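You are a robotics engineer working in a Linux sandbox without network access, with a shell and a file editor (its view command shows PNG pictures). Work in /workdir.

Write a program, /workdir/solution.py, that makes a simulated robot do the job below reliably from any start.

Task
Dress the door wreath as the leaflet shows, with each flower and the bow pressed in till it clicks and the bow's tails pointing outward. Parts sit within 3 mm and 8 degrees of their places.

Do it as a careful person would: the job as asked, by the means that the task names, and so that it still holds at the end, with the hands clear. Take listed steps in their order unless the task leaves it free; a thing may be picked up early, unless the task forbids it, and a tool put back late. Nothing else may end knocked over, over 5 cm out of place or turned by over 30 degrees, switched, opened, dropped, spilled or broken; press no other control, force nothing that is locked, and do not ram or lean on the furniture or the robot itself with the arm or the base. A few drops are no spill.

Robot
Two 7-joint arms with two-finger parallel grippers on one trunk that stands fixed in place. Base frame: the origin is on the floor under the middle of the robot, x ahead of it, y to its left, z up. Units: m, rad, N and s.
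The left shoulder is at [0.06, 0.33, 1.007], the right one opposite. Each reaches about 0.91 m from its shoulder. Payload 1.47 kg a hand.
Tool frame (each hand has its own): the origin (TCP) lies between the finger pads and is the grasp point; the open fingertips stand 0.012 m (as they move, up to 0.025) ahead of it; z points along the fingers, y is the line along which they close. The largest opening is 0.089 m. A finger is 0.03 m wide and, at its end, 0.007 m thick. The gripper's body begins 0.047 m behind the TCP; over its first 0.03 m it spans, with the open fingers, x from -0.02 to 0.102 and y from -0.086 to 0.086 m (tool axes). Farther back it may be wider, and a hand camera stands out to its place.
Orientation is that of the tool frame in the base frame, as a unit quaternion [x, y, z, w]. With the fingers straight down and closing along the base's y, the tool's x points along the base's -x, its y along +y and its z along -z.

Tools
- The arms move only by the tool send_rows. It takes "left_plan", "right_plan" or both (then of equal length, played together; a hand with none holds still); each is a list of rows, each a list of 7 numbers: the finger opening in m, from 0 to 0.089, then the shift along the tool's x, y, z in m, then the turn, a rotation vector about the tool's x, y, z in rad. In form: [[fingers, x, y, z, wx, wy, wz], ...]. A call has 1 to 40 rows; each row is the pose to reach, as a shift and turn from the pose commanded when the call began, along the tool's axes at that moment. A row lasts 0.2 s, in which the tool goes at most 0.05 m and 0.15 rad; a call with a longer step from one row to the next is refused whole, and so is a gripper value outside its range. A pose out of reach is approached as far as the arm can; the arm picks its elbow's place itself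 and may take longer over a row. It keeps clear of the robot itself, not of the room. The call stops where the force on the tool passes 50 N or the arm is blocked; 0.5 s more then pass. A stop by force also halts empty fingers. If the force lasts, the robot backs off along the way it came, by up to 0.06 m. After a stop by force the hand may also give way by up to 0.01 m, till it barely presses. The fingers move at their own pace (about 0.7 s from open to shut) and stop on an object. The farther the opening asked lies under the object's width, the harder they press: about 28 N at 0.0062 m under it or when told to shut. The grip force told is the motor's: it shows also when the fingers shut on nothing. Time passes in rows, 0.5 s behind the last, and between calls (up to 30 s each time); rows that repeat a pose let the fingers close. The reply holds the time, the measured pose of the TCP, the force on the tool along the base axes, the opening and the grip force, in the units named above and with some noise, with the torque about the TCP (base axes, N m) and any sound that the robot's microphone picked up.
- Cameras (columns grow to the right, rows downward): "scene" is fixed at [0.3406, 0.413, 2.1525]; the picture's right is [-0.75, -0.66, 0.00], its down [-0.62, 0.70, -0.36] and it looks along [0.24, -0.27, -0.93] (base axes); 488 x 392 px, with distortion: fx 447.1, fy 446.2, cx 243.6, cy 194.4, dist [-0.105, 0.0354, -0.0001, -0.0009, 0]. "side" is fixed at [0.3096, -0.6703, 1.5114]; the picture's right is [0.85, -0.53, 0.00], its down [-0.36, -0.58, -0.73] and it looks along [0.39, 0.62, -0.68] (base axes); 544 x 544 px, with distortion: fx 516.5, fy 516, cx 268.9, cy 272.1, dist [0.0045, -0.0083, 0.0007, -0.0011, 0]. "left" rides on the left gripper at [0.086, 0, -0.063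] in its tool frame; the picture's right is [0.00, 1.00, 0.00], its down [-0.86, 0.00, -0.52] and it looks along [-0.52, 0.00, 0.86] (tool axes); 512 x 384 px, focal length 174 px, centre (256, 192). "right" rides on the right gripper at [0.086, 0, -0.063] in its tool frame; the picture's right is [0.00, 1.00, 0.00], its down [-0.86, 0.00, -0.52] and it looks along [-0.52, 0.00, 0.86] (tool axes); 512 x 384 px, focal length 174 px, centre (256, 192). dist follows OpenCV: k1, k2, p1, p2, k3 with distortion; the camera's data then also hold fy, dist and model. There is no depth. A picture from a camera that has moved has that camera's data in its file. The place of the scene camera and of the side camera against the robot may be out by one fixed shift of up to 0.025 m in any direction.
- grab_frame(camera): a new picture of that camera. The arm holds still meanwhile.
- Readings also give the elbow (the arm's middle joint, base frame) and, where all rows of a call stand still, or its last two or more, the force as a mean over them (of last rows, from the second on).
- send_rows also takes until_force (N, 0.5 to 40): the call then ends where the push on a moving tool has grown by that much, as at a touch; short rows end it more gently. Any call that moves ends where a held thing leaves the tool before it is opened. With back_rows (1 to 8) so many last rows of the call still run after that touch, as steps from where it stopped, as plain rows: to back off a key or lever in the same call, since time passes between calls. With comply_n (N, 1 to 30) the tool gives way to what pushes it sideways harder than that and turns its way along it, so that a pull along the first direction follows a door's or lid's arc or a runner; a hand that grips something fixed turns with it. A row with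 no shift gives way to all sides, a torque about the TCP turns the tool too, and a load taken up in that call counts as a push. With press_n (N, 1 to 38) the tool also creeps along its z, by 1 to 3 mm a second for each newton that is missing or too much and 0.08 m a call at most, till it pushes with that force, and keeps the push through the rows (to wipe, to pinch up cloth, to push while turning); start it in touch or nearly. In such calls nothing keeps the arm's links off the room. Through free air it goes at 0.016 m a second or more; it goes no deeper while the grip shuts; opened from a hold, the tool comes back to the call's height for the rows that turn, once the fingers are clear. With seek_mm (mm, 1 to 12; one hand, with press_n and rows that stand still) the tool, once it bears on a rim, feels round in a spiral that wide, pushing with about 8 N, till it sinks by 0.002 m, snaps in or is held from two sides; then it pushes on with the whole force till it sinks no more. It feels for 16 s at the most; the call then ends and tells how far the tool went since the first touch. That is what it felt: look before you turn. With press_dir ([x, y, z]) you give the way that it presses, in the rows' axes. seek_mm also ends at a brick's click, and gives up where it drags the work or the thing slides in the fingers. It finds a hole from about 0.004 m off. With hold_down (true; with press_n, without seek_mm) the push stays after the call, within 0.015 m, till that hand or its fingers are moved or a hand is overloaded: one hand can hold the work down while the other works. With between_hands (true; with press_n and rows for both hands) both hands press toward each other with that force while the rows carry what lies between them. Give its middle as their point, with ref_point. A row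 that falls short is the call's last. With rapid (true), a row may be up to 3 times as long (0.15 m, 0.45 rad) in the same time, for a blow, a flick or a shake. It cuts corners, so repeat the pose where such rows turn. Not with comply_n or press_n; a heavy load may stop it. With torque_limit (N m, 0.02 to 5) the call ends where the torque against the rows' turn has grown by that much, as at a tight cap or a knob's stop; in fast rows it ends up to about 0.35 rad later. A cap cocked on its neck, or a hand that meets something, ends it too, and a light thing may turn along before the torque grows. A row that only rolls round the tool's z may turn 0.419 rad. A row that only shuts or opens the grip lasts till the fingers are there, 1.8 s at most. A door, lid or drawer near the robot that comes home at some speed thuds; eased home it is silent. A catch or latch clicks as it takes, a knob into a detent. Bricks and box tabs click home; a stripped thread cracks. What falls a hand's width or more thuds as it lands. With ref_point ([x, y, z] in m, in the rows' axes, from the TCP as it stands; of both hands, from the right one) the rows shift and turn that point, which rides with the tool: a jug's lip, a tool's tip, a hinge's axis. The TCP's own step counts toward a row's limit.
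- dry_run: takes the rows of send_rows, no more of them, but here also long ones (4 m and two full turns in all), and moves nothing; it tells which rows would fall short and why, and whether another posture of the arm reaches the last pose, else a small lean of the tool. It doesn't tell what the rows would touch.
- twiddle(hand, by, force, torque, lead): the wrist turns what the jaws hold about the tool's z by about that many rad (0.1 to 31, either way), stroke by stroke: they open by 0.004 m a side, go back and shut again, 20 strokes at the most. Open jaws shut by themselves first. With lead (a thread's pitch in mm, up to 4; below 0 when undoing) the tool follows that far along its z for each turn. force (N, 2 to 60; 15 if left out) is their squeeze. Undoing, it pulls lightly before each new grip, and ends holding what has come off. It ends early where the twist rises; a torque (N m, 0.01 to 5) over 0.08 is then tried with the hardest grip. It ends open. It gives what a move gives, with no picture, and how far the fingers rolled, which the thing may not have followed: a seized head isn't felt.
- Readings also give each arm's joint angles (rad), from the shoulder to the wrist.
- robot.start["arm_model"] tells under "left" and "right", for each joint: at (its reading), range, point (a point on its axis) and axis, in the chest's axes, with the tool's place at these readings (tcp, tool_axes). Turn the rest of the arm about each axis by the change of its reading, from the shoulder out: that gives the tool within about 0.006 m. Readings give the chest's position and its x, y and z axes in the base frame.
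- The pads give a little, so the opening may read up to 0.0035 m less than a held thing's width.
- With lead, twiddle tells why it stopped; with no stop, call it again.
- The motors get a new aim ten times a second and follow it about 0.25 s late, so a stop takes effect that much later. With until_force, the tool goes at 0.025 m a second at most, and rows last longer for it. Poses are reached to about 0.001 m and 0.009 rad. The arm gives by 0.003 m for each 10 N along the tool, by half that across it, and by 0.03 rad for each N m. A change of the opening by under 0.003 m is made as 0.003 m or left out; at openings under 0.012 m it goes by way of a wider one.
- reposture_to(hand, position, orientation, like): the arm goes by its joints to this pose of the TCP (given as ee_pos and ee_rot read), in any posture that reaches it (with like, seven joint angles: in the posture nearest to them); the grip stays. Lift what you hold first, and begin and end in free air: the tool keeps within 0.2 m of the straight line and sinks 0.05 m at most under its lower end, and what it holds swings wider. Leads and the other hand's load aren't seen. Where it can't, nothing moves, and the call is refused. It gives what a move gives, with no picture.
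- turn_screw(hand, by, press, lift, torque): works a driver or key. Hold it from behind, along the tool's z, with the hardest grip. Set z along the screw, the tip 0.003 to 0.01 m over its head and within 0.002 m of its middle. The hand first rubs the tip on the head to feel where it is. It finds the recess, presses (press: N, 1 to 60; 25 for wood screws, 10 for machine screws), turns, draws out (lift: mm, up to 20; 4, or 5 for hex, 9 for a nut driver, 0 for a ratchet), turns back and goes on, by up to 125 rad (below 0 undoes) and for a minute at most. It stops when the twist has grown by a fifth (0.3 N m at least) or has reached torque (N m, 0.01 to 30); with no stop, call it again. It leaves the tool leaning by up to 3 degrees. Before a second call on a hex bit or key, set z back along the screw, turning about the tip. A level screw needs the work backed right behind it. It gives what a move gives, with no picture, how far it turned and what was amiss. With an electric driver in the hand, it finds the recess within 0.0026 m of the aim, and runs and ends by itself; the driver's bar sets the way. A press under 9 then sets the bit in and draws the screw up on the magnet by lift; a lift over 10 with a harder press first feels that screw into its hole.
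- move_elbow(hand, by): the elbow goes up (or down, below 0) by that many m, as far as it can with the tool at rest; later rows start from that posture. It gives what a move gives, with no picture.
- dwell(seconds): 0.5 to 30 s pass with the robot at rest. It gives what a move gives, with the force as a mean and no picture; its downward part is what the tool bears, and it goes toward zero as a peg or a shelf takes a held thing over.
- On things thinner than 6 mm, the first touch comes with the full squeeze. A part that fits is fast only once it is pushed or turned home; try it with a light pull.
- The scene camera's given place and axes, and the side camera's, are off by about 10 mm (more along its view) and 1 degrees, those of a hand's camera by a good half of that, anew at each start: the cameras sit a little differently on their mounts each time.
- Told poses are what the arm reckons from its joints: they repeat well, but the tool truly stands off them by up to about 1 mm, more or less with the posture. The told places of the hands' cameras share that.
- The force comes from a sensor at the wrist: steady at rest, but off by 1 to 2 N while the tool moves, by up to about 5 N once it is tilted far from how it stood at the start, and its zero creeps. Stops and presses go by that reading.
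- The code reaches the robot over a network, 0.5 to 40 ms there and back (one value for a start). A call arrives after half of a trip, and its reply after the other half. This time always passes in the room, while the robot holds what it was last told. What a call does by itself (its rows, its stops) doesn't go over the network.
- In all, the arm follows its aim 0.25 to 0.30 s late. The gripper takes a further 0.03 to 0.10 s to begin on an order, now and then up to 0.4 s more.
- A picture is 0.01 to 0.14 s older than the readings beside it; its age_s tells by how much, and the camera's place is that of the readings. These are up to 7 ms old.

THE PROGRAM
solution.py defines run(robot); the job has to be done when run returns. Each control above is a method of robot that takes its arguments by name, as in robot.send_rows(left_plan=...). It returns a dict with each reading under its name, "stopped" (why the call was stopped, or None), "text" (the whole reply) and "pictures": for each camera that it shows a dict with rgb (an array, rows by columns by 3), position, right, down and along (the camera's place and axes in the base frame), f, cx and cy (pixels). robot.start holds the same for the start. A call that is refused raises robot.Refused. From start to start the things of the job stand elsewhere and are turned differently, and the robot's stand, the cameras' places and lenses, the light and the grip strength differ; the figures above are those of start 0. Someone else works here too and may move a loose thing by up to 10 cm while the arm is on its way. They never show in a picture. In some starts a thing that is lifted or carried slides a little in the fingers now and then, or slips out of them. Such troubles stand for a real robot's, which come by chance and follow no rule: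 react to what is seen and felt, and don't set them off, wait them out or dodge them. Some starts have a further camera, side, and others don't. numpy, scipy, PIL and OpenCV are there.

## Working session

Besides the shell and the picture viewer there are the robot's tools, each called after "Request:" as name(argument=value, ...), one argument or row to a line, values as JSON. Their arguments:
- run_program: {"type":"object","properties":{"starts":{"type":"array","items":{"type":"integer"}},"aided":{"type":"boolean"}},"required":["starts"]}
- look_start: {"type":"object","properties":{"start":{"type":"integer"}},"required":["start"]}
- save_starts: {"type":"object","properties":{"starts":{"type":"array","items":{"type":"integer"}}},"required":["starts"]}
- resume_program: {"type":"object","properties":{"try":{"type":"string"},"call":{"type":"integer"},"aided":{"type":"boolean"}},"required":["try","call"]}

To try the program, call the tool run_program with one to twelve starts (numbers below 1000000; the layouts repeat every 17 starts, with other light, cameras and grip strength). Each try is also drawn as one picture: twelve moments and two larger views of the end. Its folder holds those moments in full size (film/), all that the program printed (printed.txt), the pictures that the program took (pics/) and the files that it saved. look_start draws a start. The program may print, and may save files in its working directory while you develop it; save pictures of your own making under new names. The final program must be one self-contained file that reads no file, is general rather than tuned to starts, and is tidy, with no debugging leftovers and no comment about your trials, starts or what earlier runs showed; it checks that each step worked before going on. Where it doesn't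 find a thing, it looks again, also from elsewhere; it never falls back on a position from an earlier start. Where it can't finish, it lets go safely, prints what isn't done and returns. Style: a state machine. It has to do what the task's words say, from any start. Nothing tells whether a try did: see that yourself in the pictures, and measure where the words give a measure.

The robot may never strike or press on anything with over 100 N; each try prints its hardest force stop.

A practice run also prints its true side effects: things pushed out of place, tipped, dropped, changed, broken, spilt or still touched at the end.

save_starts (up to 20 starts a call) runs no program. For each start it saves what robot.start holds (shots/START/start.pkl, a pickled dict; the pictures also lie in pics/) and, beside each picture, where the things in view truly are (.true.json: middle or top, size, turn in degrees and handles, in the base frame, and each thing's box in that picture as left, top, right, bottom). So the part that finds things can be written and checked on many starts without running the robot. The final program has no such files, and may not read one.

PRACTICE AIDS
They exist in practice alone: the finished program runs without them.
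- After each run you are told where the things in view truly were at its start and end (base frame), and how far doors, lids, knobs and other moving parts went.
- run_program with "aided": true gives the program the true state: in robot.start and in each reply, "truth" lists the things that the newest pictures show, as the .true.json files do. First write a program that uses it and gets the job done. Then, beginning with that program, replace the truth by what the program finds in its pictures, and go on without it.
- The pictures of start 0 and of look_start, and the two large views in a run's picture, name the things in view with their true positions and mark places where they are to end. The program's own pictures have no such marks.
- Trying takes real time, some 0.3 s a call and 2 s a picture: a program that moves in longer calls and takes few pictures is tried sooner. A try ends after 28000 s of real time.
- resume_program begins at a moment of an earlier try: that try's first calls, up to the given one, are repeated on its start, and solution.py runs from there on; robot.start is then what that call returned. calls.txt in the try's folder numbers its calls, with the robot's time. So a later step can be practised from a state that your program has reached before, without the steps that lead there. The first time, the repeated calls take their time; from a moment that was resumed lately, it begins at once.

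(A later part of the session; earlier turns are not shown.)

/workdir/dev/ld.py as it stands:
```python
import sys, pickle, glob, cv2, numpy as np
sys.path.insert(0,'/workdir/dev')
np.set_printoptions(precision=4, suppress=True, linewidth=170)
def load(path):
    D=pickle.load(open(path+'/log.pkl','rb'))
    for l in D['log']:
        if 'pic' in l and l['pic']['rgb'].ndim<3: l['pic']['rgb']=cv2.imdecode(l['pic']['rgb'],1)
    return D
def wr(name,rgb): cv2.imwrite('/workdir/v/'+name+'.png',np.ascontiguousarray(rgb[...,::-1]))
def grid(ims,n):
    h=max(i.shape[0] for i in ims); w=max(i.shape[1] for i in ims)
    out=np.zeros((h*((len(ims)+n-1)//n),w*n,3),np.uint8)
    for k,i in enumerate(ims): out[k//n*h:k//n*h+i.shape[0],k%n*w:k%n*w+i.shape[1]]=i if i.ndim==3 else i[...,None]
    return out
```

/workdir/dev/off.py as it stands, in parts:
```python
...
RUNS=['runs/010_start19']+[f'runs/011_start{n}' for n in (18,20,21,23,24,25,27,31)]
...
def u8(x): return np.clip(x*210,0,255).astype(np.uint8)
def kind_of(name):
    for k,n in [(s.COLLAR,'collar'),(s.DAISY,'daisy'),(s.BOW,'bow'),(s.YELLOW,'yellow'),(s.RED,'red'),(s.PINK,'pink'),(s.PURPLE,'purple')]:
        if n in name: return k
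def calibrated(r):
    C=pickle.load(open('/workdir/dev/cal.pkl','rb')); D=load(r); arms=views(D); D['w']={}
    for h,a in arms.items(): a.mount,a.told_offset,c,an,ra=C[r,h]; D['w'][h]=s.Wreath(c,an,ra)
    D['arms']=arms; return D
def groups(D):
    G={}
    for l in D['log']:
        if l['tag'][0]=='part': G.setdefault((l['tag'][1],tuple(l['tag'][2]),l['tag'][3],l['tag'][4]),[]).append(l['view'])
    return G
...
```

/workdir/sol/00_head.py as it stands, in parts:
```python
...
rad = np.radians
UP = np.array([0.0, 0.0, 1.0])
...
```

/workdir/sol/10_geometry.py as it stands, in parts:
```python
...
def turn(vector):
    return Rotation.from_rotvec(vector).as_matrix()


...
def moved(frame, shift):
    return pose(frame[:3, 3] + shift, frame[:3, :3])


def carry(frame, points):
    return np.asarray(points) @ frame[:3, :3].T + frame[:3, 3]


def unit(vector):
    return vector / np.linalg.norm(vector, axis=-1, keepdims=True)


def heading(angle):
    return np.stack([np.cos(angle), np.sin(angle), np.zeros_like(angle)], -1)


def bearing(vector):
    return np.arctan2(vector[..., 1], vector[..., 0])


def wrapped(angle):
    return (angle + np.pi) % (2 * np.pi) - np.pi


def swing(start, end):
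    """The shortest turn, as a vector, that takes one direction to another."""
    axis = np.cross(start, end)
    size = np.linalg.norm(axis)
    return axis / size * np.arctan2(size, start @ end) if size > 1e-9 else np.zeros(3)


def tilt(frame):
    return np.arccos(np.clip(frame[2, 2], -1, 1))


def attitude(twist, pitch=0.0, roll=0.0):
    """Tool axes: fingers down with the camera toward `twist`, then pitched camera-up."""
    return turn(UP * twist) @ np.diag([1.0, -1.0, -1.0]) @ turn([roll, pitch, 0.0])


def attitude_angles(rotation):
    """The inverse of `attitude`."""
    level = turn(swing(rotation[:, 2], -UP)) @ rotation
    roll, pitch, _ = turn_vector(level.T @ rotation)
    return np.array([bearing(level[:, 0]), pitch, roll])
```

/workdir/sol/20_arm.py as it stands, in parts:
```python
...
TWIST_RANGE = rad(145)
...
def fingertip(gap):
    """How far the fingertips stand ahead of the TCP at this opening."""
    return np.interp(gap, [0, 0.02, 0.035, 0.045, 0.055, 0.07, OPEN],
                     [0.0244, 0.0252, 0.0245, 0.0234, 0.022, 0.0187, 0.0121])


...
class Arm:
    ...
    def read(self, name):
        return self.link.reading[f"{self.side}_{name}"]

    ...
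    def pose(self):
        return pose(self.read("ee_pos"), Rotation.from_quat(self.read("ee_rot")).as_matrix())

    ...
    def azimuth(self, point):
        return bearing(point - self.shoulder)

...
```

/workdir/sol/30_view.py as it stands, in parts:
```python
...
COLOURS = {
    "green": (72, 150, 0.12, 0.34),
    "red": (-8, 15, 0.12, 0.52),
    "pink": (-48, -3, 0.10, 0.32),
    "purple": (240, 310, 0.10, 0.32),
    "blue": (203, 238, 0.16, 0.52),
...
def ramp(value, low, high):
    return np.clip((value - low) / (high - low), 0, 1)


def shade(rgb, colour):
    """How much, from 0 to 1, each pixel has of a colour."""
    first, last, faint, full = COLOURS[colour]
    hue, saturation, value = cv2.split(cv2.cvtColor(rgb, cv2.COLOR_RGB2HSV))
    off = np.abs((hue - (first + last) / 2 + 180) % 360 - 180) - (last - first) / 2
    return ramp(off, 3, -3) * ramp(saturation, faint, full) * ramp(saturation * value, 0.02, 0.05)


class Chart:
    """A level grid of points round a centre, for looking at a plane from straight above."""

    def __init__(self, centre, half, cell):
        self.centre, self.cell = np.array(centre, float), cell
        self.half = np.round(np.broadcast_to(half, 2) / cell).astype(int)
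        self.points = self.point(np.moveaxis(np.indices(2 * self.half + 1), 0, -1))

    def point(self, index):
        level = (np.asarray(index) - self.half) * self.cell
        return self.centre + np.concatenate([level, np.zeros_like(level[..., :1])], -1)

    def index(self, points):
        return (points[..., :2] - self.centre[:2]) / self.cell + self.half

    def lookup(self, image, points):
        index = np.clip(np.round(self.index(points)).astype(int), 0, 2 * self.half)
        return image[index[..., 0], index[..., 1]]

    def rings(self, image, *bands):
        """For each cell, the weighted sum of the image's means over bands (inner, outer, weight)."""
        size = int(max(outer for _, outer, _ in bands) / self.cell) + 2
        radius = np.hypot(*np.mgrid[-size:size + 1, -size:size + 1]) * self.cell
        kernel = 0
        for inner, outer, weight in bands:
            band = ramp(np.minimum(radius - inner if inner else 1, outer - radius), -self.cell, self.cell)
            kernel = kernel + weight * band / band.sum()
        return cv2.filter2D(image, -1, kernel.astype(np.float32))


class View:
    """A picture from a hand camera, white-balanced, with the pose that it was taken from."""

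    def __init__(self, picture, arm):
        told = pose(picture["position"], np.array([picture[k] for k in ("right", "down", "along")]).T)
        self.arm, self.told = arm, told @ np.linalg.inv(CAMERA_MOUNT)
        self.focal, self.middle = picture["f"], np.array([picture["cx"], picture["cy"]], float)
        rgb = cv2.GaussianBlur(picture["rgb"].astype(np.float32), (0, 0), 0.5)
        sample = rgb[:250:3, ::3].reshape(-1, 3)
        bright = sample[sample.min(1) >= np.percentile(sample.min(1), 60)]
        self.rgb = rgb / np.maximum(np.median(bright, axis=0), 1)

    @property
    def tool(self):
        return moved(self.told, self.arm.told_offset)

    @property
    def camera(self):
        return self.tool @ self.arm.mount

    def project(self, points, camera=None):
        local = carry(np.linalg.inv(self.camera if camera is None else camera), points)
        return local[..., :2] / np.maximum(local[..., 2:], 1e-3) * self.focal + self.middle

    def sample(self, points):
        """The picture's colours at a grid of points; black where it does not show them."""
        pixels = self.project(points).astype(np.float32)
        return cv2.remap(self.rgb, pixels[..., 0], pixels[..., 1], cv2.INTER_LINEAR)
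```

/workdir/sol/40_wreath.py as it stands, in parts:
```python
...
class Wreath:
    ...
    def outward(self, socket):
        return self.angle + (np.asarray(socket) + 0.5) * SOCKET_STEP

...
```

```bash
cd /workdir && cat > sol/50_parts.py <<'EOF'

# ---------------------------------------------------------------------------- the parts

@dataclass(eq=False)
class Hold:
    """A way to pinch a part."""
    height: float                   # of the pinch, on the stem's line
    width: float
    across: np.ndarray = None       # the line that the fingers close along; None: any, square to the stem
    floor: float = None             # the fingertips stay above this height of the part
    depth: float = 0.007            # how far the fingertips best reach past the pinch
    skew: float = rad(12)           # how far the fingers may close off that line
    force: float = 6.5              # the fingers stop closing once they press harder than this


@dataclass(eq=False)
class Kind:
    """A kind of part.  Its frame has the origin at the foot and z up the stem."""
    name: str
    colours: tuple                  # the first is the colour that it is found by
    pieces: list                    # convex pieces: (points, index of the colour or None)
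    head: np.ndarray                # the middle of the first colour
    patch: float                    # the radius that this colour covers
    radius: float
    height: float
    holds: list
    lean: float = 0.0               # its tilt when it lies on its side
    round: bool = True              # whether it looks the same when turned about its stem
    seat: float = 0.020             # how far its foot ends below the top of the socket

    @property
    def points(self):
        return np.concatenate([points for points, _ in self.pieces])


def lathe(*profile):
    """Points on rings, given as (radius, height) in mm."""
    circle = heading(np.arange(20) * np.pi / 10)
    return 0.001 * np.concatenate([r * circle + h * UP for r, h in profile])


def mirrored(points):
    """A piece given in mm, and its mirror image across the part's x axis."""
    return [0.001 * np.array(points) * [1, side, 1] for side in (1, -1)]


STEM, CALYX = lathe((2.2, 0), (2.8, 1), (2.8, 20)), lathe((6, 20), (10.5, 25))


def gerbera(colour):
    petals, core = lathe((11, 25), (26.4, 27.2), (26.4, 28.7), (18, 32)), lathe((6.4, 33.3), (4, 35.3))
    return Kind(f"{colour} gerbera", (colour, "green"), [(STEM, 1), (CALYX, 1), (petals, 0), (core, None)],
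                0.029 * UP, 0.025, 0.027, 0.036, [Hold(0.0275, 0.0515)], rad(47))


def rose(colour):
    petals = lathe((9, 24), (14.9, 28.2), (16.2, 33.6), (16.2, 38.9), (13.9, 42.8))
    return Kind(f"{colour} rose", (colour, "green"), [(STEM, 1), (lathe((4.5, 20), (8, 24)), 1), (petals, 0)],
                0.034 * UP, 0.016, 0.018, 0.044, [Hold(0.034, 0.0352, depth=0.009, skew=rad(35))], rad(63))


def daisy():
    petals, core = lathe((11, 25), (21.5, 26.8), (21.5, 28.3), (15, 31)), lathe((6.6, 33.1), (4, 35.5))
    return Kind("daisy", ("amber", "green"), [(STEM, 1), (CALYX, 1), (petals, None), (core, 0)],
                0.034 * UP, 0.0063, 0.023, 0.036, [Hold(0.0275, 0.0433)], rad(53))


def collar():
    leaf = np.concatenate(mirrored([(10, 2.8, 1.7), (22, 7.6, 3), (31, 8.5, 3), (36, 7.1, 2.5), (39.1, 2, 2.5)]))
    pieces = [(leaf @ turn(UP * k * 2 * np.pi / 7).T, 0) for k in range(7)]
    pieces += [(lathe((9.6, 0), (9.6, 10)), 0), (lathe((6.6, 7.1)), None)]
    return Kind("collar", ("green",), pieces, 0.003 * UP, 0.033, 0.039, 0.010,
                [Hold(0.0085, 0.0215, floor=0.004, depth=0.004, skew=rad(6), force=15)], round=False, seat=0.011)


def bow():
    """The tails point along its x axis."""
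    loop = [(x * side, y, z) for side in (1, -1)
            for x, y, z in [(4.3, 6, 26), (4.3, 6, 33), (9, 22, 24.8), (9, 22, 38.5), (12.1, 29.5, 31)]]
    tail = [(5, 0, 24.9), (5, 7.7, 24.9), (31.8, 12.7, 24.2)]
    blue = mirrored(loop) + mirrored(tail + [(37.4, 7.2, 24.2)]) + mirrored(tail + [(32.6, 20.3, 24.2)])
    blue.append(0.001 * np.array(list(product((-6.3, 6.3), (-6, 6), (23, 36.6)))))
    holds = [Hold(0.031, 0.0595, np.array([0.0, 1, 0]), skew=rad(15)),
             Hold(0.032, 0.015, np.array([1.0, 0, 0]), floor=0.027, depth=0.004, skew=rad(15))]
    return Kind("bow", ("blue", "green"), [(points, 0) for points in blue] + [(STEM, 1)],
                np.array([0.005, 0, 0.029]), 0.03, 0.036, 0.038, holds, rad(33), round=False)


COLLAR, DAISY, BOW = collar(), daisy(), bow()
YELLOW, RED, PINK, PURPLE = gerbera("yellow"), gerbera("red"), rose("pink"), rose("purple")
KINDS = (COLLAR, YELLOW, RED, PINK, PURPLE, DAISY, BOW)

# The leaflet, step by step: what goes on which socket.
LEAFLET = [(COLLAR, 1), (COLLAR, 4), (COLLAR, 11), (COLLAR, 8),
           (YELLOW, 11), (RED, 8), (YELLOW, 1), (RED, 4),
           (PINK, 2), (PURPLE, 5), (PINK, 10), (PURPLE, 7),
           (DAISY, 12), (DAISY, 9), (DAISY, 0), (DAISY, 3),
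           (BOW, 6)]

EOF
cat > sol/60_fit.py <<'EOF'

# ---------------------------------------------------------------------------- seeing parts

def spot_parts(view, kind, table):
    """Rough places of the heads of this kind that a picture shows, the clearest first."""
    chart = Chart([0.71, view.camera[1, 3], table + min(kind.head[2], 0.026)], (0.27, 0.4), 0.002)
    rgb = view.sample(chart.points)
    patch = shade(rgb, kind.colours[0])
    match = chart.rings(patch, (0, 0.9 * kind.patch, 1.0), (kind.patch + 0.005, kind.patch + 0.012, -0.8))
    if kind is DAISY:
        match -= chart.rings(1 - shade(rgb, "white"), (0.009, 0.015, 0.6))
    if kind.name.endswith("rose"):
        match -= chart.rings(shade(rgb, "red"), (0, 0.02, 1.0))
    peaks = np.argwhere((match == cv2.dilate(match, np.ones((21, 21)))) & (match > 0.24))
    return [chart.point(peak) for peak in sorted(peaks, key=lambda peak: -match[tuple(peak)])]


class Window:
    """A square cut from a picture round a part, for matching the part's outline.

    Poses are taken in `frame`: the base frame, or the tool frame of a hand that holds the part.
    """
    HALF, CELL, FINE = 52, 0.001, 4

    def __init__(self, view, kind, centre, frame=np.eye(4), loose=False):
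        camera = view.camera
        sight = carry(frame, centre) - camera[:3, 3]
        camera = pose(camera[:3, 3], turn(swing(camera[:3, 2], unit(sight))) @ camera[:3, :3])
        self.kind, self.depth = kind, np.linalg.norm(sight)
        self.loose = loose              # taken by the other hand, whose place is known less well
        self.from_frame = np.linalg.inv(camera) @ frame
        self.v, self.u = (np.mgrid[-self.HALF:self.HALF, -self.HALF:self.HALF] + 0.5) * self.CELL
        self.rgb = view.sample(carry(camera, np.dstack([self.u, self.v, np.full_like(self.u, self.depth)])))
        self.seen = np.dstack([shade(self.rgb, colour) for colour in kind.colours])
        hidden = cv2.erode(blackness(self.rgb), np.ones((2, 2)))
        self.weight = 1 - cv2.dilate(hidden, np.ones((4, 4)))[..., None]

    def draw(self, part, shift=(0, 0)):
        local = pose([*(self.loose * np.asarray(shift)), 0]) @ self.from_frame @ part
        canvas = np.zeros((2 * self.HALF * self.FINE,) * 2 + (3,), np.uint8)
        pieces = [(carry(local, points), colour) for points, colour in self.kind.pieces]
        for points, colour in sorted(pieces, key=lambda piece: -np.linalg.norm(piece[0].mean(0))):
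            cells = points[:, :2] / np.maximum(points[:, 2:], 0.01) * self.depth / self.CELL + self.HALF
            outline = cv2.convexHull(np.round(8 * (cells * self.FINE - 0.5)).astype(np.int32))
            cv2.fillConvexPoly(canvas, outline, [255 * (colour == k) for k in range(3)], cv2.LINE_8, 3)
        small = cv2.resize(canvas, (2 * self.HALF,) * 2, interpolation=cv2.INTER_AREA)
        return small[..., :len(self.kind.colours)] * np.float32(1 / 255)

    def errors(self, part, blur, shift=(0, 0)):
        return cv2.GaussianBlur((self.draw(part, shift) - self.seen) * self.weight, (0, 0), blur).ravel()

    def overlap(self, part, shift=(0, 0)):
        """How well, from 0 to 1, the drawn part and the colours in and near it agree."""
        drawn = self.draw(part, shift)
        near = cv2.dilate(drawn, np.ones((9, 9))).reshape(drawn.shape) * self.weight
        return np.sum(np.minimum(drawn, self.seen) * near) / (np.sum(np.maximum(drawn, self.seen) * near) + 1)

    def ray(self):
        """The camera's place and its line of sight to the middle of the part's first colour."""
        colour = self.seen[..., 0] ** 2
        if self.kind is DAISY:
            colour = colour * cv2.blur(shade(self.rgb, "white"), (25, 25)) ** 3
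        middle = np.zeros(2)
        for margin in (0.02, 0.012, 0.006, 0.004):
            mass = colour * (np.hypot(self.u - middle[0], self.v - middle[1]) < self.kind.patch + margin) + 1e-9
            middle = np.array([np.sum(mass * self.u), np.sum(mass * self.v)]) / mass.sum()
        camera = np.linalg.inv(self.from_frame)
        return camera[:3, 3], camera[:3, :3] @ unit(np.r_[middle, self.depth])


@dataclass
class Fit:
    """A part's pose as matched to some windows."""
    windows: list
    part: np.ndarray
    shift: np.ndarray = field(default_factory=lambda: np.zeros(2))      # of the loose windows

    def errors(self, blur):
        return np.concatenate([w.errors(self.part, blur, self.shift) for w in self.windows] + [self.shift / 0.001])

    def misfit(self, blur=1.5):
        return float(np.sum(self.errors(blur) ** 2))

    def quality(self):
        return min(window.overlap(self.part, self.shift) for window in self.windows)

    def nudged(self, change):
        head = pose(self.windows[0].kind.head)
        part = self.part @ head @ pose(change[:3], turn(change[3:6])) @ np.linalg.inv(head)
        return Fit(self.windows, part, self.shift + change[6:])

    def refined(self, blurs, tilting=True):
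        """A better fit nearby, by one damped Gauss-Newton step for each blur."""
        free = [True] * 3 + [tilting] * 2 + [not self.windows[0].kind.round] + [self.windows[-1].loose] * 2
        steps = np.diag([0.0006] * 3 + [0.035] * 3 + [0.0006] * 2)[free]
        fit = self
        for blur in blurs:
            slopes = np.array([fit.nudged(step / 2).errors(blur) - fit.nudged(-step / 2).errors(blur) for step in steps])
            change = np.linalg.solve(slopes @ slopes.T + 0.01 * np.eye(len(steps)), -slopes @ fit.errors(blur))
            change *= 8 / max(8, np.abs(change).max())
            fit = min((fit.nudged(share * change @ steps) for share in (0, 0.5, 1, 2)), key=lambda f: f.misfit(blur))
        return fit


def best_fit(open_windows, guess, rotations):
    """Match a part whose head is near `guess`, starting from the likeliest of these rotations."""
    rays = [window.ray() for window in open_windows(guess)]
    planes = [np.eye(3) - np.outer(line, line) for _, line in rays]
    head = np.linalg.solve(sum(planes) + 0.01 * np.eye(3),
                           sum(plane @ eye for plane, (eye, _) in zip(planes, rays)) + 0.01 * guess)
    windows = open_windows(head)
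    trials = [Fit(windows, pose(place - rotation @ windows[0].kind.head, rotation))
              for place in (guess, head) for rotation in rotations]
    trials = sorted(trials, key=lambda trial: trial.misfit(2.5))[:3] + [trials[len(rotations)]]
    return min((trial.refined((2.5, 2.5, 1.5)) for trial in trials), key=Fit.misfit).refined((1.5, 0.8, 0.8, 0.8))


def resting_turns(kind):
    """Rotations in which a part may have come to rest."""
    if kind is COLLAR:
        return [turn(UP * angle) for angle in np.arange(5) * 2 * np.pi / 35]
    spins = [turn(UP * angle) for angle in np.arange(16) * np.pi / 8]
    leaning = [spin @ turn([0, kind.lean, 0]) for spin in spins]
    if kind is BOW:
        return spins + leaning + [spin @ turn([0, -rad(70), 0]) for spin in spins]
    return [np.eye(3), turn([np.pi, 0, 0])] + leaning


def fit_resting(views, kind, guess):
    """Match a part that lies or stands near `guess`; a slight tilt counts only if it shows clearly."""
    fit = best_fit(lambda head: [Window(view, kind, head) for view in views], guess, resting_turns(kind))
    if tilt(fit.part) < rad(22):
        righting = fit.part[:3, :3].T @ swing(fit.part[:3, 2], UP)
        upright = fit.nudged(np.r_[0, 0, 0, righting, 0, 0]).refined((0.8, 0.8), tilting=False)
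        if upright.misfit(0.8) < 1.3 * fit.misfit(0.8):
            return upright
    return fit


def fit_held(kind, expected, own_view, other_views):
    """Match a held part in the tool frame; `other_views` pairs pictures with the holder's poses."""
    def open_windows(head):
        return [Window(own_view, kind, head, own_view.tool)] + [
            Window(view, kind, head, tool, loose=True) for view, tool in other_views]

    spins = (0,) if kind.round else (0, -0.3, 0.3)
    rotations = [turn([0, pitch, 0]) @ expected[:3, :3] @ turn(UP * spin)
                 for pitch in (0, -0.3, 0.3, -0.6, 0.6, -0.9, 0.9) for spin in spins]
    return best_fit(open_windows, carry(expected, kind.head), rotations)

EOF
cat > sol/70_plan.py <<'EOF'

# ---------------------------------------------------------------------------- planning

RACK_HEIGHT, PLATE_HEIGHT = 0.020, 0.009
FINGER_HALF_WIDTH = 0.015
APPROACH = 0.035


def hand_points(closed, opened):
    """Points on the hand's outside in the tool frame, with the fingers anywhere between two gaps."""
    tip = fingertip(closed)
    end = [(x, tip) for x in (-0.011, -0.005, 0, 0.005, 0.011)]
    end += [(side * x, tip - back) for side in (1, -1) for x, back in ((0.014, 0.001), (0.015, 0.004))]
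    points = [(x, y, z) for x, z in end for y in (closed / 2 + 0.001, opened / 2 + 0.002, opened / 2 + 0.007)]
    points += [(x, y, tip - back) for x in (-0.015, 0, 0.015) for back in (0.009, 0.016, 0.026)
               for y in (closed / 2 + 0.001, opened / 2 + 0.012)]
    points += [(x, opened / 2 + out, z) for x in (-0.018, 0.018) for out, z in ((0.025, -0.015), (0.05, -0.045))]
    points += [(x, y, z) for x, half, z in ((0.024, 0.052, -0.047), (-0.024, 0.052, -0.047), (0.102, 0.013, -0.047),
                                            (-0.056, 0.021, -0.078), (-0.056, 0.021, -0.098), (-0.056, 0.021, -0.116),
                                            (-0.05, 0.04, -0.16), (-0.055, 0.05, -0.22)) for y in (0, half / 2, half)]
    return np.concatenate([np.array(points) * [1, side, 1] for side in (1, -1)])


class Relief:
    """The heights of the things round a place."""

    def __init__(self, centre, wreath, placed):
        self.table = wreath.table
        self.chart = Chart([*centre[:2], self.table], 0.2, 0.002)
        self.heights = np.full(self.chart.points.shape[:2], self.table, np.float32)
        self.from_middle = self.distance(wreath.centre)
        self.add(self.from_middle < 0.147, self.table + PLATE_HEIGHT)
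        self.add((self.from_middle > 0.083) & (self.from_middle < 0.147), self.table + RACK_HEIGHT)
        for socket in range(SOCKETS):
            self.add(self.distance(wreath.top(socket)) < 0.007, wreath.top(socket)[2])
        for kind, socket in placed:
            top = wreath.top(socket)
            self.add(self.distance(top) < kind.radius, top[2] - kind.seat + kind.height)

    def distance(self, point):
        return np.linalg.norm(self.chart.points[..., :2] - point[:2], axis=-1)

    def add(self, mask, height):
        grown = cv2.dilate(mask.astype(np.uint8), np.ones((3, 3))) > 0
        self.heights[grown] = np.maximum(self.heights[grown], height)

    def hull(self, cells):
        mask = np.zeros(self.heights.shape, np.uint8)
        return cv2.fillConvexPoly(mask, cv2.convexHull(np.round(cells[:, ::-1]).astype(np.int32)), 1)

    def add_seen(self, views, kind, part):
        """Add the racks and the loose parts, other than this one, that all the pictures agree on."""
        def agreed(colour, rise):
            shots = [view.sample(self.chart.points + rise * UP, hand=False) for view in views]
            shades = np.array([shade(rgb, colour) for rgb in shots])
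            hidden = np.array([blackness(rgb) for rgb in shots])
            return (np.maximum(shades, hidden).min(0) > 0.5) & (shades.max(0) > 0.5)

        def cleaned(mask, size=3):
            return cv2.morphologyEx((mask & (self.from_middle > 0.15)).astype(np.uint8), cv2.MORPH_OPEN, np.ones((size, size)))

        count, labels = cv2.connectedComponents(cleaned(agreed("wood", RACK_HEIGHT), 5))
        for label in range(1, count):
            self.add(self.hull(np.argwhere(labels == label)), self.table + RACK_HEIGHT)
        own = cv2.dilate(self.hull(self.chart.index(carry(part, kind.points))), np.ones((5, 5))) > 0
        for other in KINDS:
            rises = (0.003,) if other is COLLAR else (0.016, 0.023, 0.03, 0.037)
            mask = cleaned(np.any([agreed(other.colours[0], rise) for rise in rises], axis=0) & ~own)
            if other is DAISY:
                mask = cv2.dilate(mask & ~cv2.dilate(yellow, np.ones((5, 5))), disc(8)) & ~own
            elif other is YELLOW:
                yellow = cv2.morphologyEx(mask, cv2.MORPH_OPEN, np.ones((1, 1)))
            self.add(mask, self.table + other.height + (0 if other is COLLAR else 0.004))

    def clearance(self, positions, rotations, points):
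        """For each pose, the height of its lowest point over what is under that point."""
        world = positions[:, None] + points @ rotations.transpose(0, 2, 1)
        return np.min(world[..., 2] - self.chart.lookup(self.heights, world), axis=1)


def attitudes(twists, pitches, rolls):
    """Every combination of these angles, as rows, and its tool axes."""
    angles = np.array(list(product(twists, pitches, rolls)))
    level = Rotation.from_rotvec(angles[:, :1] * UP).as_matrix() @ attitude(0.0)
    return angles, level @ Rotation.from_rotvec(angles[:, [2, 1]] @ np.eye(3)[:2]).as_matrix()


def reach_cost(arm, positions, rotations, lift):
    """How awkward each tool pose is for the arm, there and lifted; infinite if out of its reach."""
    fingers = rotations[:, :, 2]
    slack = np.minimum(arm.slack(positions, fingers), arm.slack(positions + lift * UP, fingers))
    level = rotations[:, :, 0] + fingers * rotations[:, 2:, 0] / (1 - fingers[:, 2:]) - UP * rotations[:, 2:, 0] / (1 - fingers[:, 2:])
    twist = np.abs(wrapped(bearing(level) - arm.azimuth(positions)))
    pitch, roll = np.arcsin(rotations[:, 2, 0]), np.abs(np.arcsin(rotations[:, 2, 1]))
    cost = (ramp(slack, 0.015, 0.0) ** 2 + 0.4 * (twist / rad(90)) ** 2 + 0.3 * (pitch / rad(45)) ** 2
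            + 2 * ramp(pitch, rad(48), rad(68)) + ramp(pitch, rad(-10), rad(-30)) + 0.5 * (roll / rad(20)) ** 2)
    possible = (slack > 0.0012) & (twist < TWIST_RANGE) & (fingers[:, 2] < -np.cos(rad(68))) & (pitch > rad(-31))
    return np.where(possible, cost, np.inf)


@dataclass
class Grasp:
    hold: Hold
    tool: np.ndarray
    opening: float
    cost: float

    def above(self):
        """Where the fingers start from: straight up, as far as they can with the part between them."""
        closing = self.tool[:3, 1]
        return moved(self.tool, APPROACH * unit(UP - closing * closing[2]))


def plan_grasps(arm, kind, part, relief):
    """Ways to take a part, the best first."""
    axis = part[:3, 2]
    line = bearing(part[:3, 0] if kind is BOW else axis) if kind is BOW or tilt(part) > rad(20) else arm.azimuth(part[:3, 3])
    _, axes = attitudes(line + rad(np.arange(0, 360, 10)), rad(np.arange(-30, 61, 5)), rad(np.arange(-25, 26, 5)))
    grasps = []
    for hold in kind.holds:
        pinch = carry(part, hold.height * UP)
        closing = axes[:, :, 1]
        skew = np.arcsin(np.abs(closing @ axis)) if hold.across is None else np.arccos(
            np.minimum(np.abs(closing @ part[:3, :3] @ hold.across), 1))
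        rotations, skew = axes[skew < hold.skew], skew[skew < hold.skew]
        best = np.full(len(rotations), np.inf)
        chosen = [None] * len(rotations)
        for side, depth in product((0, -0.006, 0.006, -0.0105, 0.0105), (0.004, 0.0055, 0.007, 0.009)):
            positions = pinch - rotations @ [side, 0, fingertip(hold.width) - depth]
            cost = (reach_cost(arm, positions, rotations, APPROACH) + 1.5 * (skew / hold.skew) ** 2 + 3 * (skew / rad(30)) ** 2
                    + 0.6 * (side / 0.0105) ** 2 + 1.5 * ((depth - hold.depth) / 0.005) ** 2)
            for spare in (0.014, 0.008):
                live = np.flatnonzero(cost < best)
                points = hand_points(hold.width, hold.width + spare)
                clearance = relief.clearance(positions[live], rotations[live], points)
                if hold.floor is not None:
                    lowest = np.min(points @ (axis @ rotations[live]).T, axis=0) + (positions[live] - part[:3, 3]) @ axis
                    clearance[lowest < hold.floor] = -1
                total = cost[live] + ramp(clearance, 0.004, 0.0) + (0.014 - spare) / 0.008
                for n, value in zip(live[clearance > 0.0005], total[clearance > 0.0005]):
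                    if value < best[n]:
                        best[n], chosen[n] = value, Grasp(hold, pose(positions[n], rotations[n]), hold.width + spare, value)
        grasps += [grasp for grasp in chosen if grasp is not None]
    return sorted(grasps, key=lambda grasp: grasp.cost)


@dataclass
class Placing:
    """A tool pose with the held part's foot at the top of its socket, and how deep it may go."""
    tool: np.ndarray
    depth: float
    cost: float


RELEASE = 0.008         # how much wider than a part the fingers open to let it go


def plan_placings(arm, kind, held, gap, wreath, socket, relief):
    """Ways to put a held part on its socket, the best first; `held` is its pose in the tool frame."""
    spins = np.array([0.0]) if kind is BOW else rad(np.arange(0, 360, 10))
    upright = Rotation.from_rotvec(np.outer(wreath.outward(socket) + spins, UP)).as_matrix()
    rotations = upright @ held[:3, :3].T
    positions = wreath.top(socket) - rotations @ held[:3, 3]
    spare = relief.clearance(positions, rotations, hand_points(gap, gap + RELEASE)) - 0.002
    cost = reach_cost(arm, positions - 0.012 * UP, rotations, 0.03) + 1.5 * ramp(spare, min(kind.seat, 0.014), 0.005)
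    return [Placing(pose(positions[n], rotations[n]), min(spare[n], kind.seat - 0.004), cost[n])
            for n in np.argsort(cost) if np.isfinite(cost[n]) and spare[n] > 0.006]

EOF
python - <<'EOF'
s=open('/workdir/sol/30_view.py').read()
s=s.replace('''    "loop":''','''    "wood": (21, 39, 0.16, 0.38),
    "loop":''')
s=s.replace('''    first, last, faint, full = COLOURS[colour]
    hue, saturation, value = cv2.split(cv2.cvtColor(rgb, cv2.COLOR_RGB2HSV))
''','''    hue, saturation, value = cv2.split(cv2.cvtColor(rgb, cv2.COLOR_RGB2HSV))
    if colour == "white":
        return ramp(saturation, 0.35, 0.15) * ramp(value, 0.15, 0.3)
    first, last, faint, full = COLOURS[colour]
''')
s=s.replace('''class Chart:''','''def blackness(rgb):
    """1 where a picture shows the black fingers, or nothing."""
    brightest = rgb.max(-1)
    return ((brightest < 0.33) & (np.ptp(rgb, axis=-1) < 0.02 + 0.1 * brightest)).astype(np.float32)


def disc(radius):
    return cv2.getStructuringElement(cv2.MORPH_ELLIPSE, (2 * radius + 1,) * 2)


class Chart:''')
s=s.replace('''    def sample(self, points):''','''    def sample(self, points):''').replace("return cv2.remap(self.rgb, pixels","return cv2.remap(self.rgb[:self.HAND_ROW], pixels")
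s=s.replace('''it was taken from."""

    def __init__(self, picture''','''it was taken from."""
    HAND_ROW = 325          # from here down the picture shows only the hand

    def __init__(self, picture''')
open('/workdir/sol/30_view.py','w').write(s)
s=open('/workdir/sol/70_plan.py').read()
s=s.replace(", hand=False)",")")
s=s.replace('''            if other is DAISY:
                mask = cv2.dilate(mask & ~cv2.dilate(yellow, np.ones((5, 5))), disc(8)) & ~own
            elif other is YELLOW:
                yellow = cv2.morphologyEx(mask, cv2.MORPH_OPEN, np.ones((1, 1)))
''','''            if other is DAISY:          # only its small core has a colour
                gerberas = cv2.dilate(cv2.morphologyEx(mask, cv2.MORPH_OPEN, disc(6)), disc(5))
                mask = cv2.dilate(mask * (1 - gerberas), disc(8)) * ~own
''')
s=s.replace('''    level = rotations[:, :, 0] + fingers * rotations[:, 2:, 0] / (1 - fingers[:, 2:]) - UP * rotations[:, 2:, 0] / (1 - fingers[:, 2:])
''','''    level = rotations[:, :, 0] + fingers * rotations[:, 2:, 0] / (1.0001 - fingers[:, 2:])
''')
open('/workdir/sol/70_plan.py','w').write(s)
EOF
cat > dev/t_plan.py <<'EOF'
from off import *
import time
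from multiprocessing import Pool
cv2.setNumThreads(1)
def job(r):
    D=calibrated(r); out=[]; txt=[]
    # survey
    T=[(kind_of(t['name']),np.array(t['centre'])) for t in D['things']]
    for k in s.KINDS:
        sp=[p for l in D['log'] if l['tag']=='over' for p in s.spot_parts(l['view'],k,D['w'][l['side']].table)]
        mine=[c for kk,c in T if kk is k]
        for c in mine:
            d=sorted(np.linalg.norm((p-c)[:2]) for p in sp)
            if not d or d[0]>0.02: txt.append(f'{r[-2:]} missed {k.name} {c}')
        for p in sp:
            if min([np.linalg.norm((p-c)[:2]) for c in mine]+[1])>0.025: txt.append(f'{r[-2:]} extra {k.name} {p[:2].round(2)}')
    for (n,c,yaw,tl),V in groups(D).items():
        k=kind_of(n); a=V[0].arm; w=D['w'][a.side]
        t=time.time(); F=s.fit_resting(V,k,np.array(c)+[0,0,0.008*(k is not s.COLLAR)]); t1=time.time()
        rel=s.Relief(F.part[:3,3],w,[]); rel.add_seen(V,k,F.part); t2=time.time()
        G=s.plan_grasps(a,k,F.part,rel); t3=time.time()
        i=[j for j,(kk,so) in enumerate(s.LEAFLET) if kk is k and ((so<6)==(a.side=='left'))][0]; so=s.LEAFLET[i][1]
        wr_=s.Relief(w.top(so),w,s.LEAFLET[:i]); best=None
        for g in G:
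            if best and g.cost>best[0]: break
            P=s.plan_placings(a,k,np.linalg.inv(g.tool)@F.part,g.hold.width,w,so,wr_)
            if P and (not best or g.cost+P[0].cost<best[0]): best=(g.cost+P[0].cost,g,P[0])
        t4=time.time()
        g=best[1] if best else G[0] if G else None
        im=cv2.resize(u8(V[0].sample(rel.chart.points+[0,0,0.02])),None,fx=2,fy=2); h=cv2.resize(rel.heights-rel.table,None,fx=2,fy=2,interpolation=0)
        for lv in (0.005,0.015,0.025): cv2.drawContours(im,cv2.findContours((h>lv).astype(np.uint8),cv2.RETR_LIST,1)[0],-1,(0,0,255),1)
        if g:
            for q in rel.chart.index(s.carry(g.tool,s.hand_points(g.hold.width,g.opening))): cv2.circle(im,(int(q[1]*2+1),int(q[0]*2+1)),1,(255,0,0),-1)
        ang=lambda T:np.degrees(s.attitude_angles(T[:3,:3])).round().astype(int)
        d=f"{r[-2:]} {a.side[0]} {k.name[:8]:8} d{np.linalg.norm((F.part[:3,3]-a.shoulder)[:2]):.2f} tilt {tl}/{np.degrees(s.tilt(F.part)):.0f} hd {np.degrees(s.wrapped(s.bearing(F.part[:3,0 if k is s.BOW else 2])-a.azimuth(F.part[:3,3]))):.0f} q{F.quality():.2f} n{len(G)} "+(f"pick {ang(g.tool)} w{g.hold.width} c{g.cost:.1f}" if g else 'NONE')+(f" place {so} {ang(best[2].tool)} dep {best[2].depth*1000:.0f} c{best[2].cost:.1f}" if best else ' STAGE')
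        out.append(dict(d=d,im=im[70:330,70:330],hard=(not best) or best[0]>3.0 or k is s.BOW or F.quality()<0.6,t=np.diff([t,t1,t2,t3,t4]),e=(s.carry(F.part,[0.013*(k is s.BOW),0,k.height/2])-c)*1000,k=k.name,dt=np.degrees(s.tilt(F.part))-tl))
    return out,txt
R=Pool(2).map(job,RUNS); print('\n'.join(sum([x[1] for x in R],[]))); R=sum([x[0] for x in R],[])
H=[x for x in R if x['hard']]; print('\n'.join(x['d'] for x in H)); print(np.mean([x['t'] for x in R],0),np.max([x['t'] for x in R],0))
wr('a',grid([x['im'] for x in H][:30],6))
EOF
time python dev/t_plan.py
```

```text
19 missed yellow gerbera [0.689 0.441 0.754]
19 extra yellow gerbera [ 0.76 -0.12]
19 extra purple rose [0.69 0.23]
19 extra purple rose [0.69 0.22]
19 extra purple rose [0.69 0.22]
19 extra purple rose [0.69 0.22]
18 extra pink rose [ 0.83 -0.12]
18 extra purple rose [0.55 0.6 ]
18 extra purple rose [0.55 0.59]
18 extra daisy [0.61 0.25]
20 extra purple rose [0.87 0.4 ]
20 extra purple rose [0.87 0.4 ]
20 extra purple rose [0.87 0.4 ]
20 extra daisy [ 0.57 -0.32]
20 extra daisy [0.56 0.05]
20 extra daisy [0.57 0.11]
20 extra daisy [0.56 0.05]
20 extra daisy [ 0.66 -0.07]
21 extra purple rose [0.65 0.12]
21 extra purple rose [0.65 0.13]
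21 extra purple rose [0.65 0.14]
21 extra purple rose [0.65 0.15]
21 extra daisy [0.61 0.05]
23 extra purple rose [0.83 0.4 ]
23 extra purple rose [0.83 0.4 ]
23 extra purple rose [0.82 0.39]
24 extra purple rose [0.68 0.28]
24 extra purple rose [0.68 0.29]
24 extra purple rose [0.68 0.3 ]
24 extra purple rose [0.68 0.3 ]
25 extra purple rose [0.64 0.14]
25 extra purple rose [0.64 0.15]
25 extra purple rose [0.64 0.17]
25 extra purple rose [0.64 0.17]
25 extra daisy [ 0.51 -0.42]
25 extra daisy [ 0.49 -0.45]
25 extra daisy [ 0.5  -0.46]
25 extra daisy [ 0.5  -0.41]
25 extra daisy [ 0.5 -0.4]
27 extra purple rose [0.7  0.29]
27 extra purple rose [0.69 0.29]
27 extra purple rose [0.68 0.28]
27 extra purple rose [0.7  0.28]
27 extra daisy [ 0.61 -0.05]
27 extra daisy [ 0.61 -0.05]
27 extra daisy [ 0.67 -0.07]
27 extra daisy [0.56 0.05]
27 extra daisy [0.58 0.11]
31 extra purple rose [0.49 0.13]
31 extra purple rose [0.49 0.12]
31 extra purple rose [0.49 0.12]
31 extra purple rose [0.49 0.12]
31 extra purple rose [0.49 0.12]
31 missed daisy [0.692 0.25  0.753]
31 extra daisy [0.61 0.05]
31 extra daisy [0.55 0.42]
19 l yellow g d0.59 tilt 0/59 hd 25 q0.11 n614 pick [ 29 -10   0] w0.0515 c0.0 place 1 [-18  49   0] dep 12 c0.7
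19 r bow      d0.78 tilt 0/0 hd -6 q0.91 n166 pick [-22  20   0] w0.0595 c0.1 STAGE
18 l pink ros d0.54 tilt 63/60 hd -173 q0.85 n465 pick [-13  50  25] w0.0352 c3.9 place 2 [-20  -6   3] dep 16 c0.0
18 r pink ros d0.83 tilt 63/60 hd 105 q0.88 n308 pick [-30  50   0] w0.0352 c4.4 place 10 [-20  -6  26] dep 15 c0.9
18 r bow      d0.56 tilt 0/0 hd -61 q0.92 n670 pick [25  0  0] w0.015 c0.0 place 6 [-90   0   0] dep 16 c0.9
20 r pink ros d0.76 tilt 63/59 hd 41 q0.82 n823 pick [ 34  10 -15] w0.0352 c1.3 place 10 [21 67  2] dep 15 c2.6
20 r bow      d0.56 tilt 0/0 hd -123 q0.87 n660 pick [-44   0   0] w0.015 c0.1 place 6 [-90   0   0] dep 16 c0.8
21 r purple r d0.83 tilt 63/62 hd -101 q0.88 n343 pick [-89 -10  25] w0.0352 c3.2 place 7 [ 6 51  6] dep 15 c0.7
21 r bow      d0.83 tilt 0/0 hd 163 q0.84 n127 pick [-28  30   0] w0.0595 c0.2 STAGE
23 r bow      d0.71 tilt 0/0 hd -102 q0.89 n348 pick [-23   5   0] w0.015 c0.0 place 6 [-90   5   0] dep 16 c0.8
24 r bow      d0.87 tilt 0/0 hd -7 q0.91 n84 pick [-1 45  0] w0.0595 c0.5 STAGE
25 r pink ros d0.77 tilt 63/64 hd 15 q0.84 n743 pick [17 25  0] w0.0352 c0.1 STAGE
25 r bow      d0.71 tilt 0/0 hd 12 q0.91 n265 pick [-95   0   0] w0.015 c0.3 place 6 [90  0  0] dep 16 c0.2
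27 l daisy    d0.46 tilt 0/0 hd 179 q0.52 n2497 pick [-10  20   0] w0.0433 c0.1 place 0 [-44  20   0] dep 15 c0.1
27 r purple r d0.86 tilt 63/61 hd -107 q0.84 n92 pick [ 53  50 -15] w0.0352 c6.0 place 7 [ 36 -12 -29] dep 16 c1.1
27 r bow      d0.68 tilt 0/0 hd -178 q0.89 n346 pick [90  0  0] w0.015 c0.4 place 6 [90  0  0] dep 16 c0.1
31 r collar   d0.85 tilt 0/0 hd 19 q0.87 n0 NONE STAGE
31 r bow      d0.66 tilt 0/0 hd -60 q0.90 n535 pick [11  0  0] w0.015 c0.0 place 6 [-90   0   0] dep 16 c0.7
[0.6376 0.6683 0.394  0.0617] [1.2593 0.9275 1.8627 0.4363]
real	2m27.826s
user	4m24.166s
sys	0m3.053s
```

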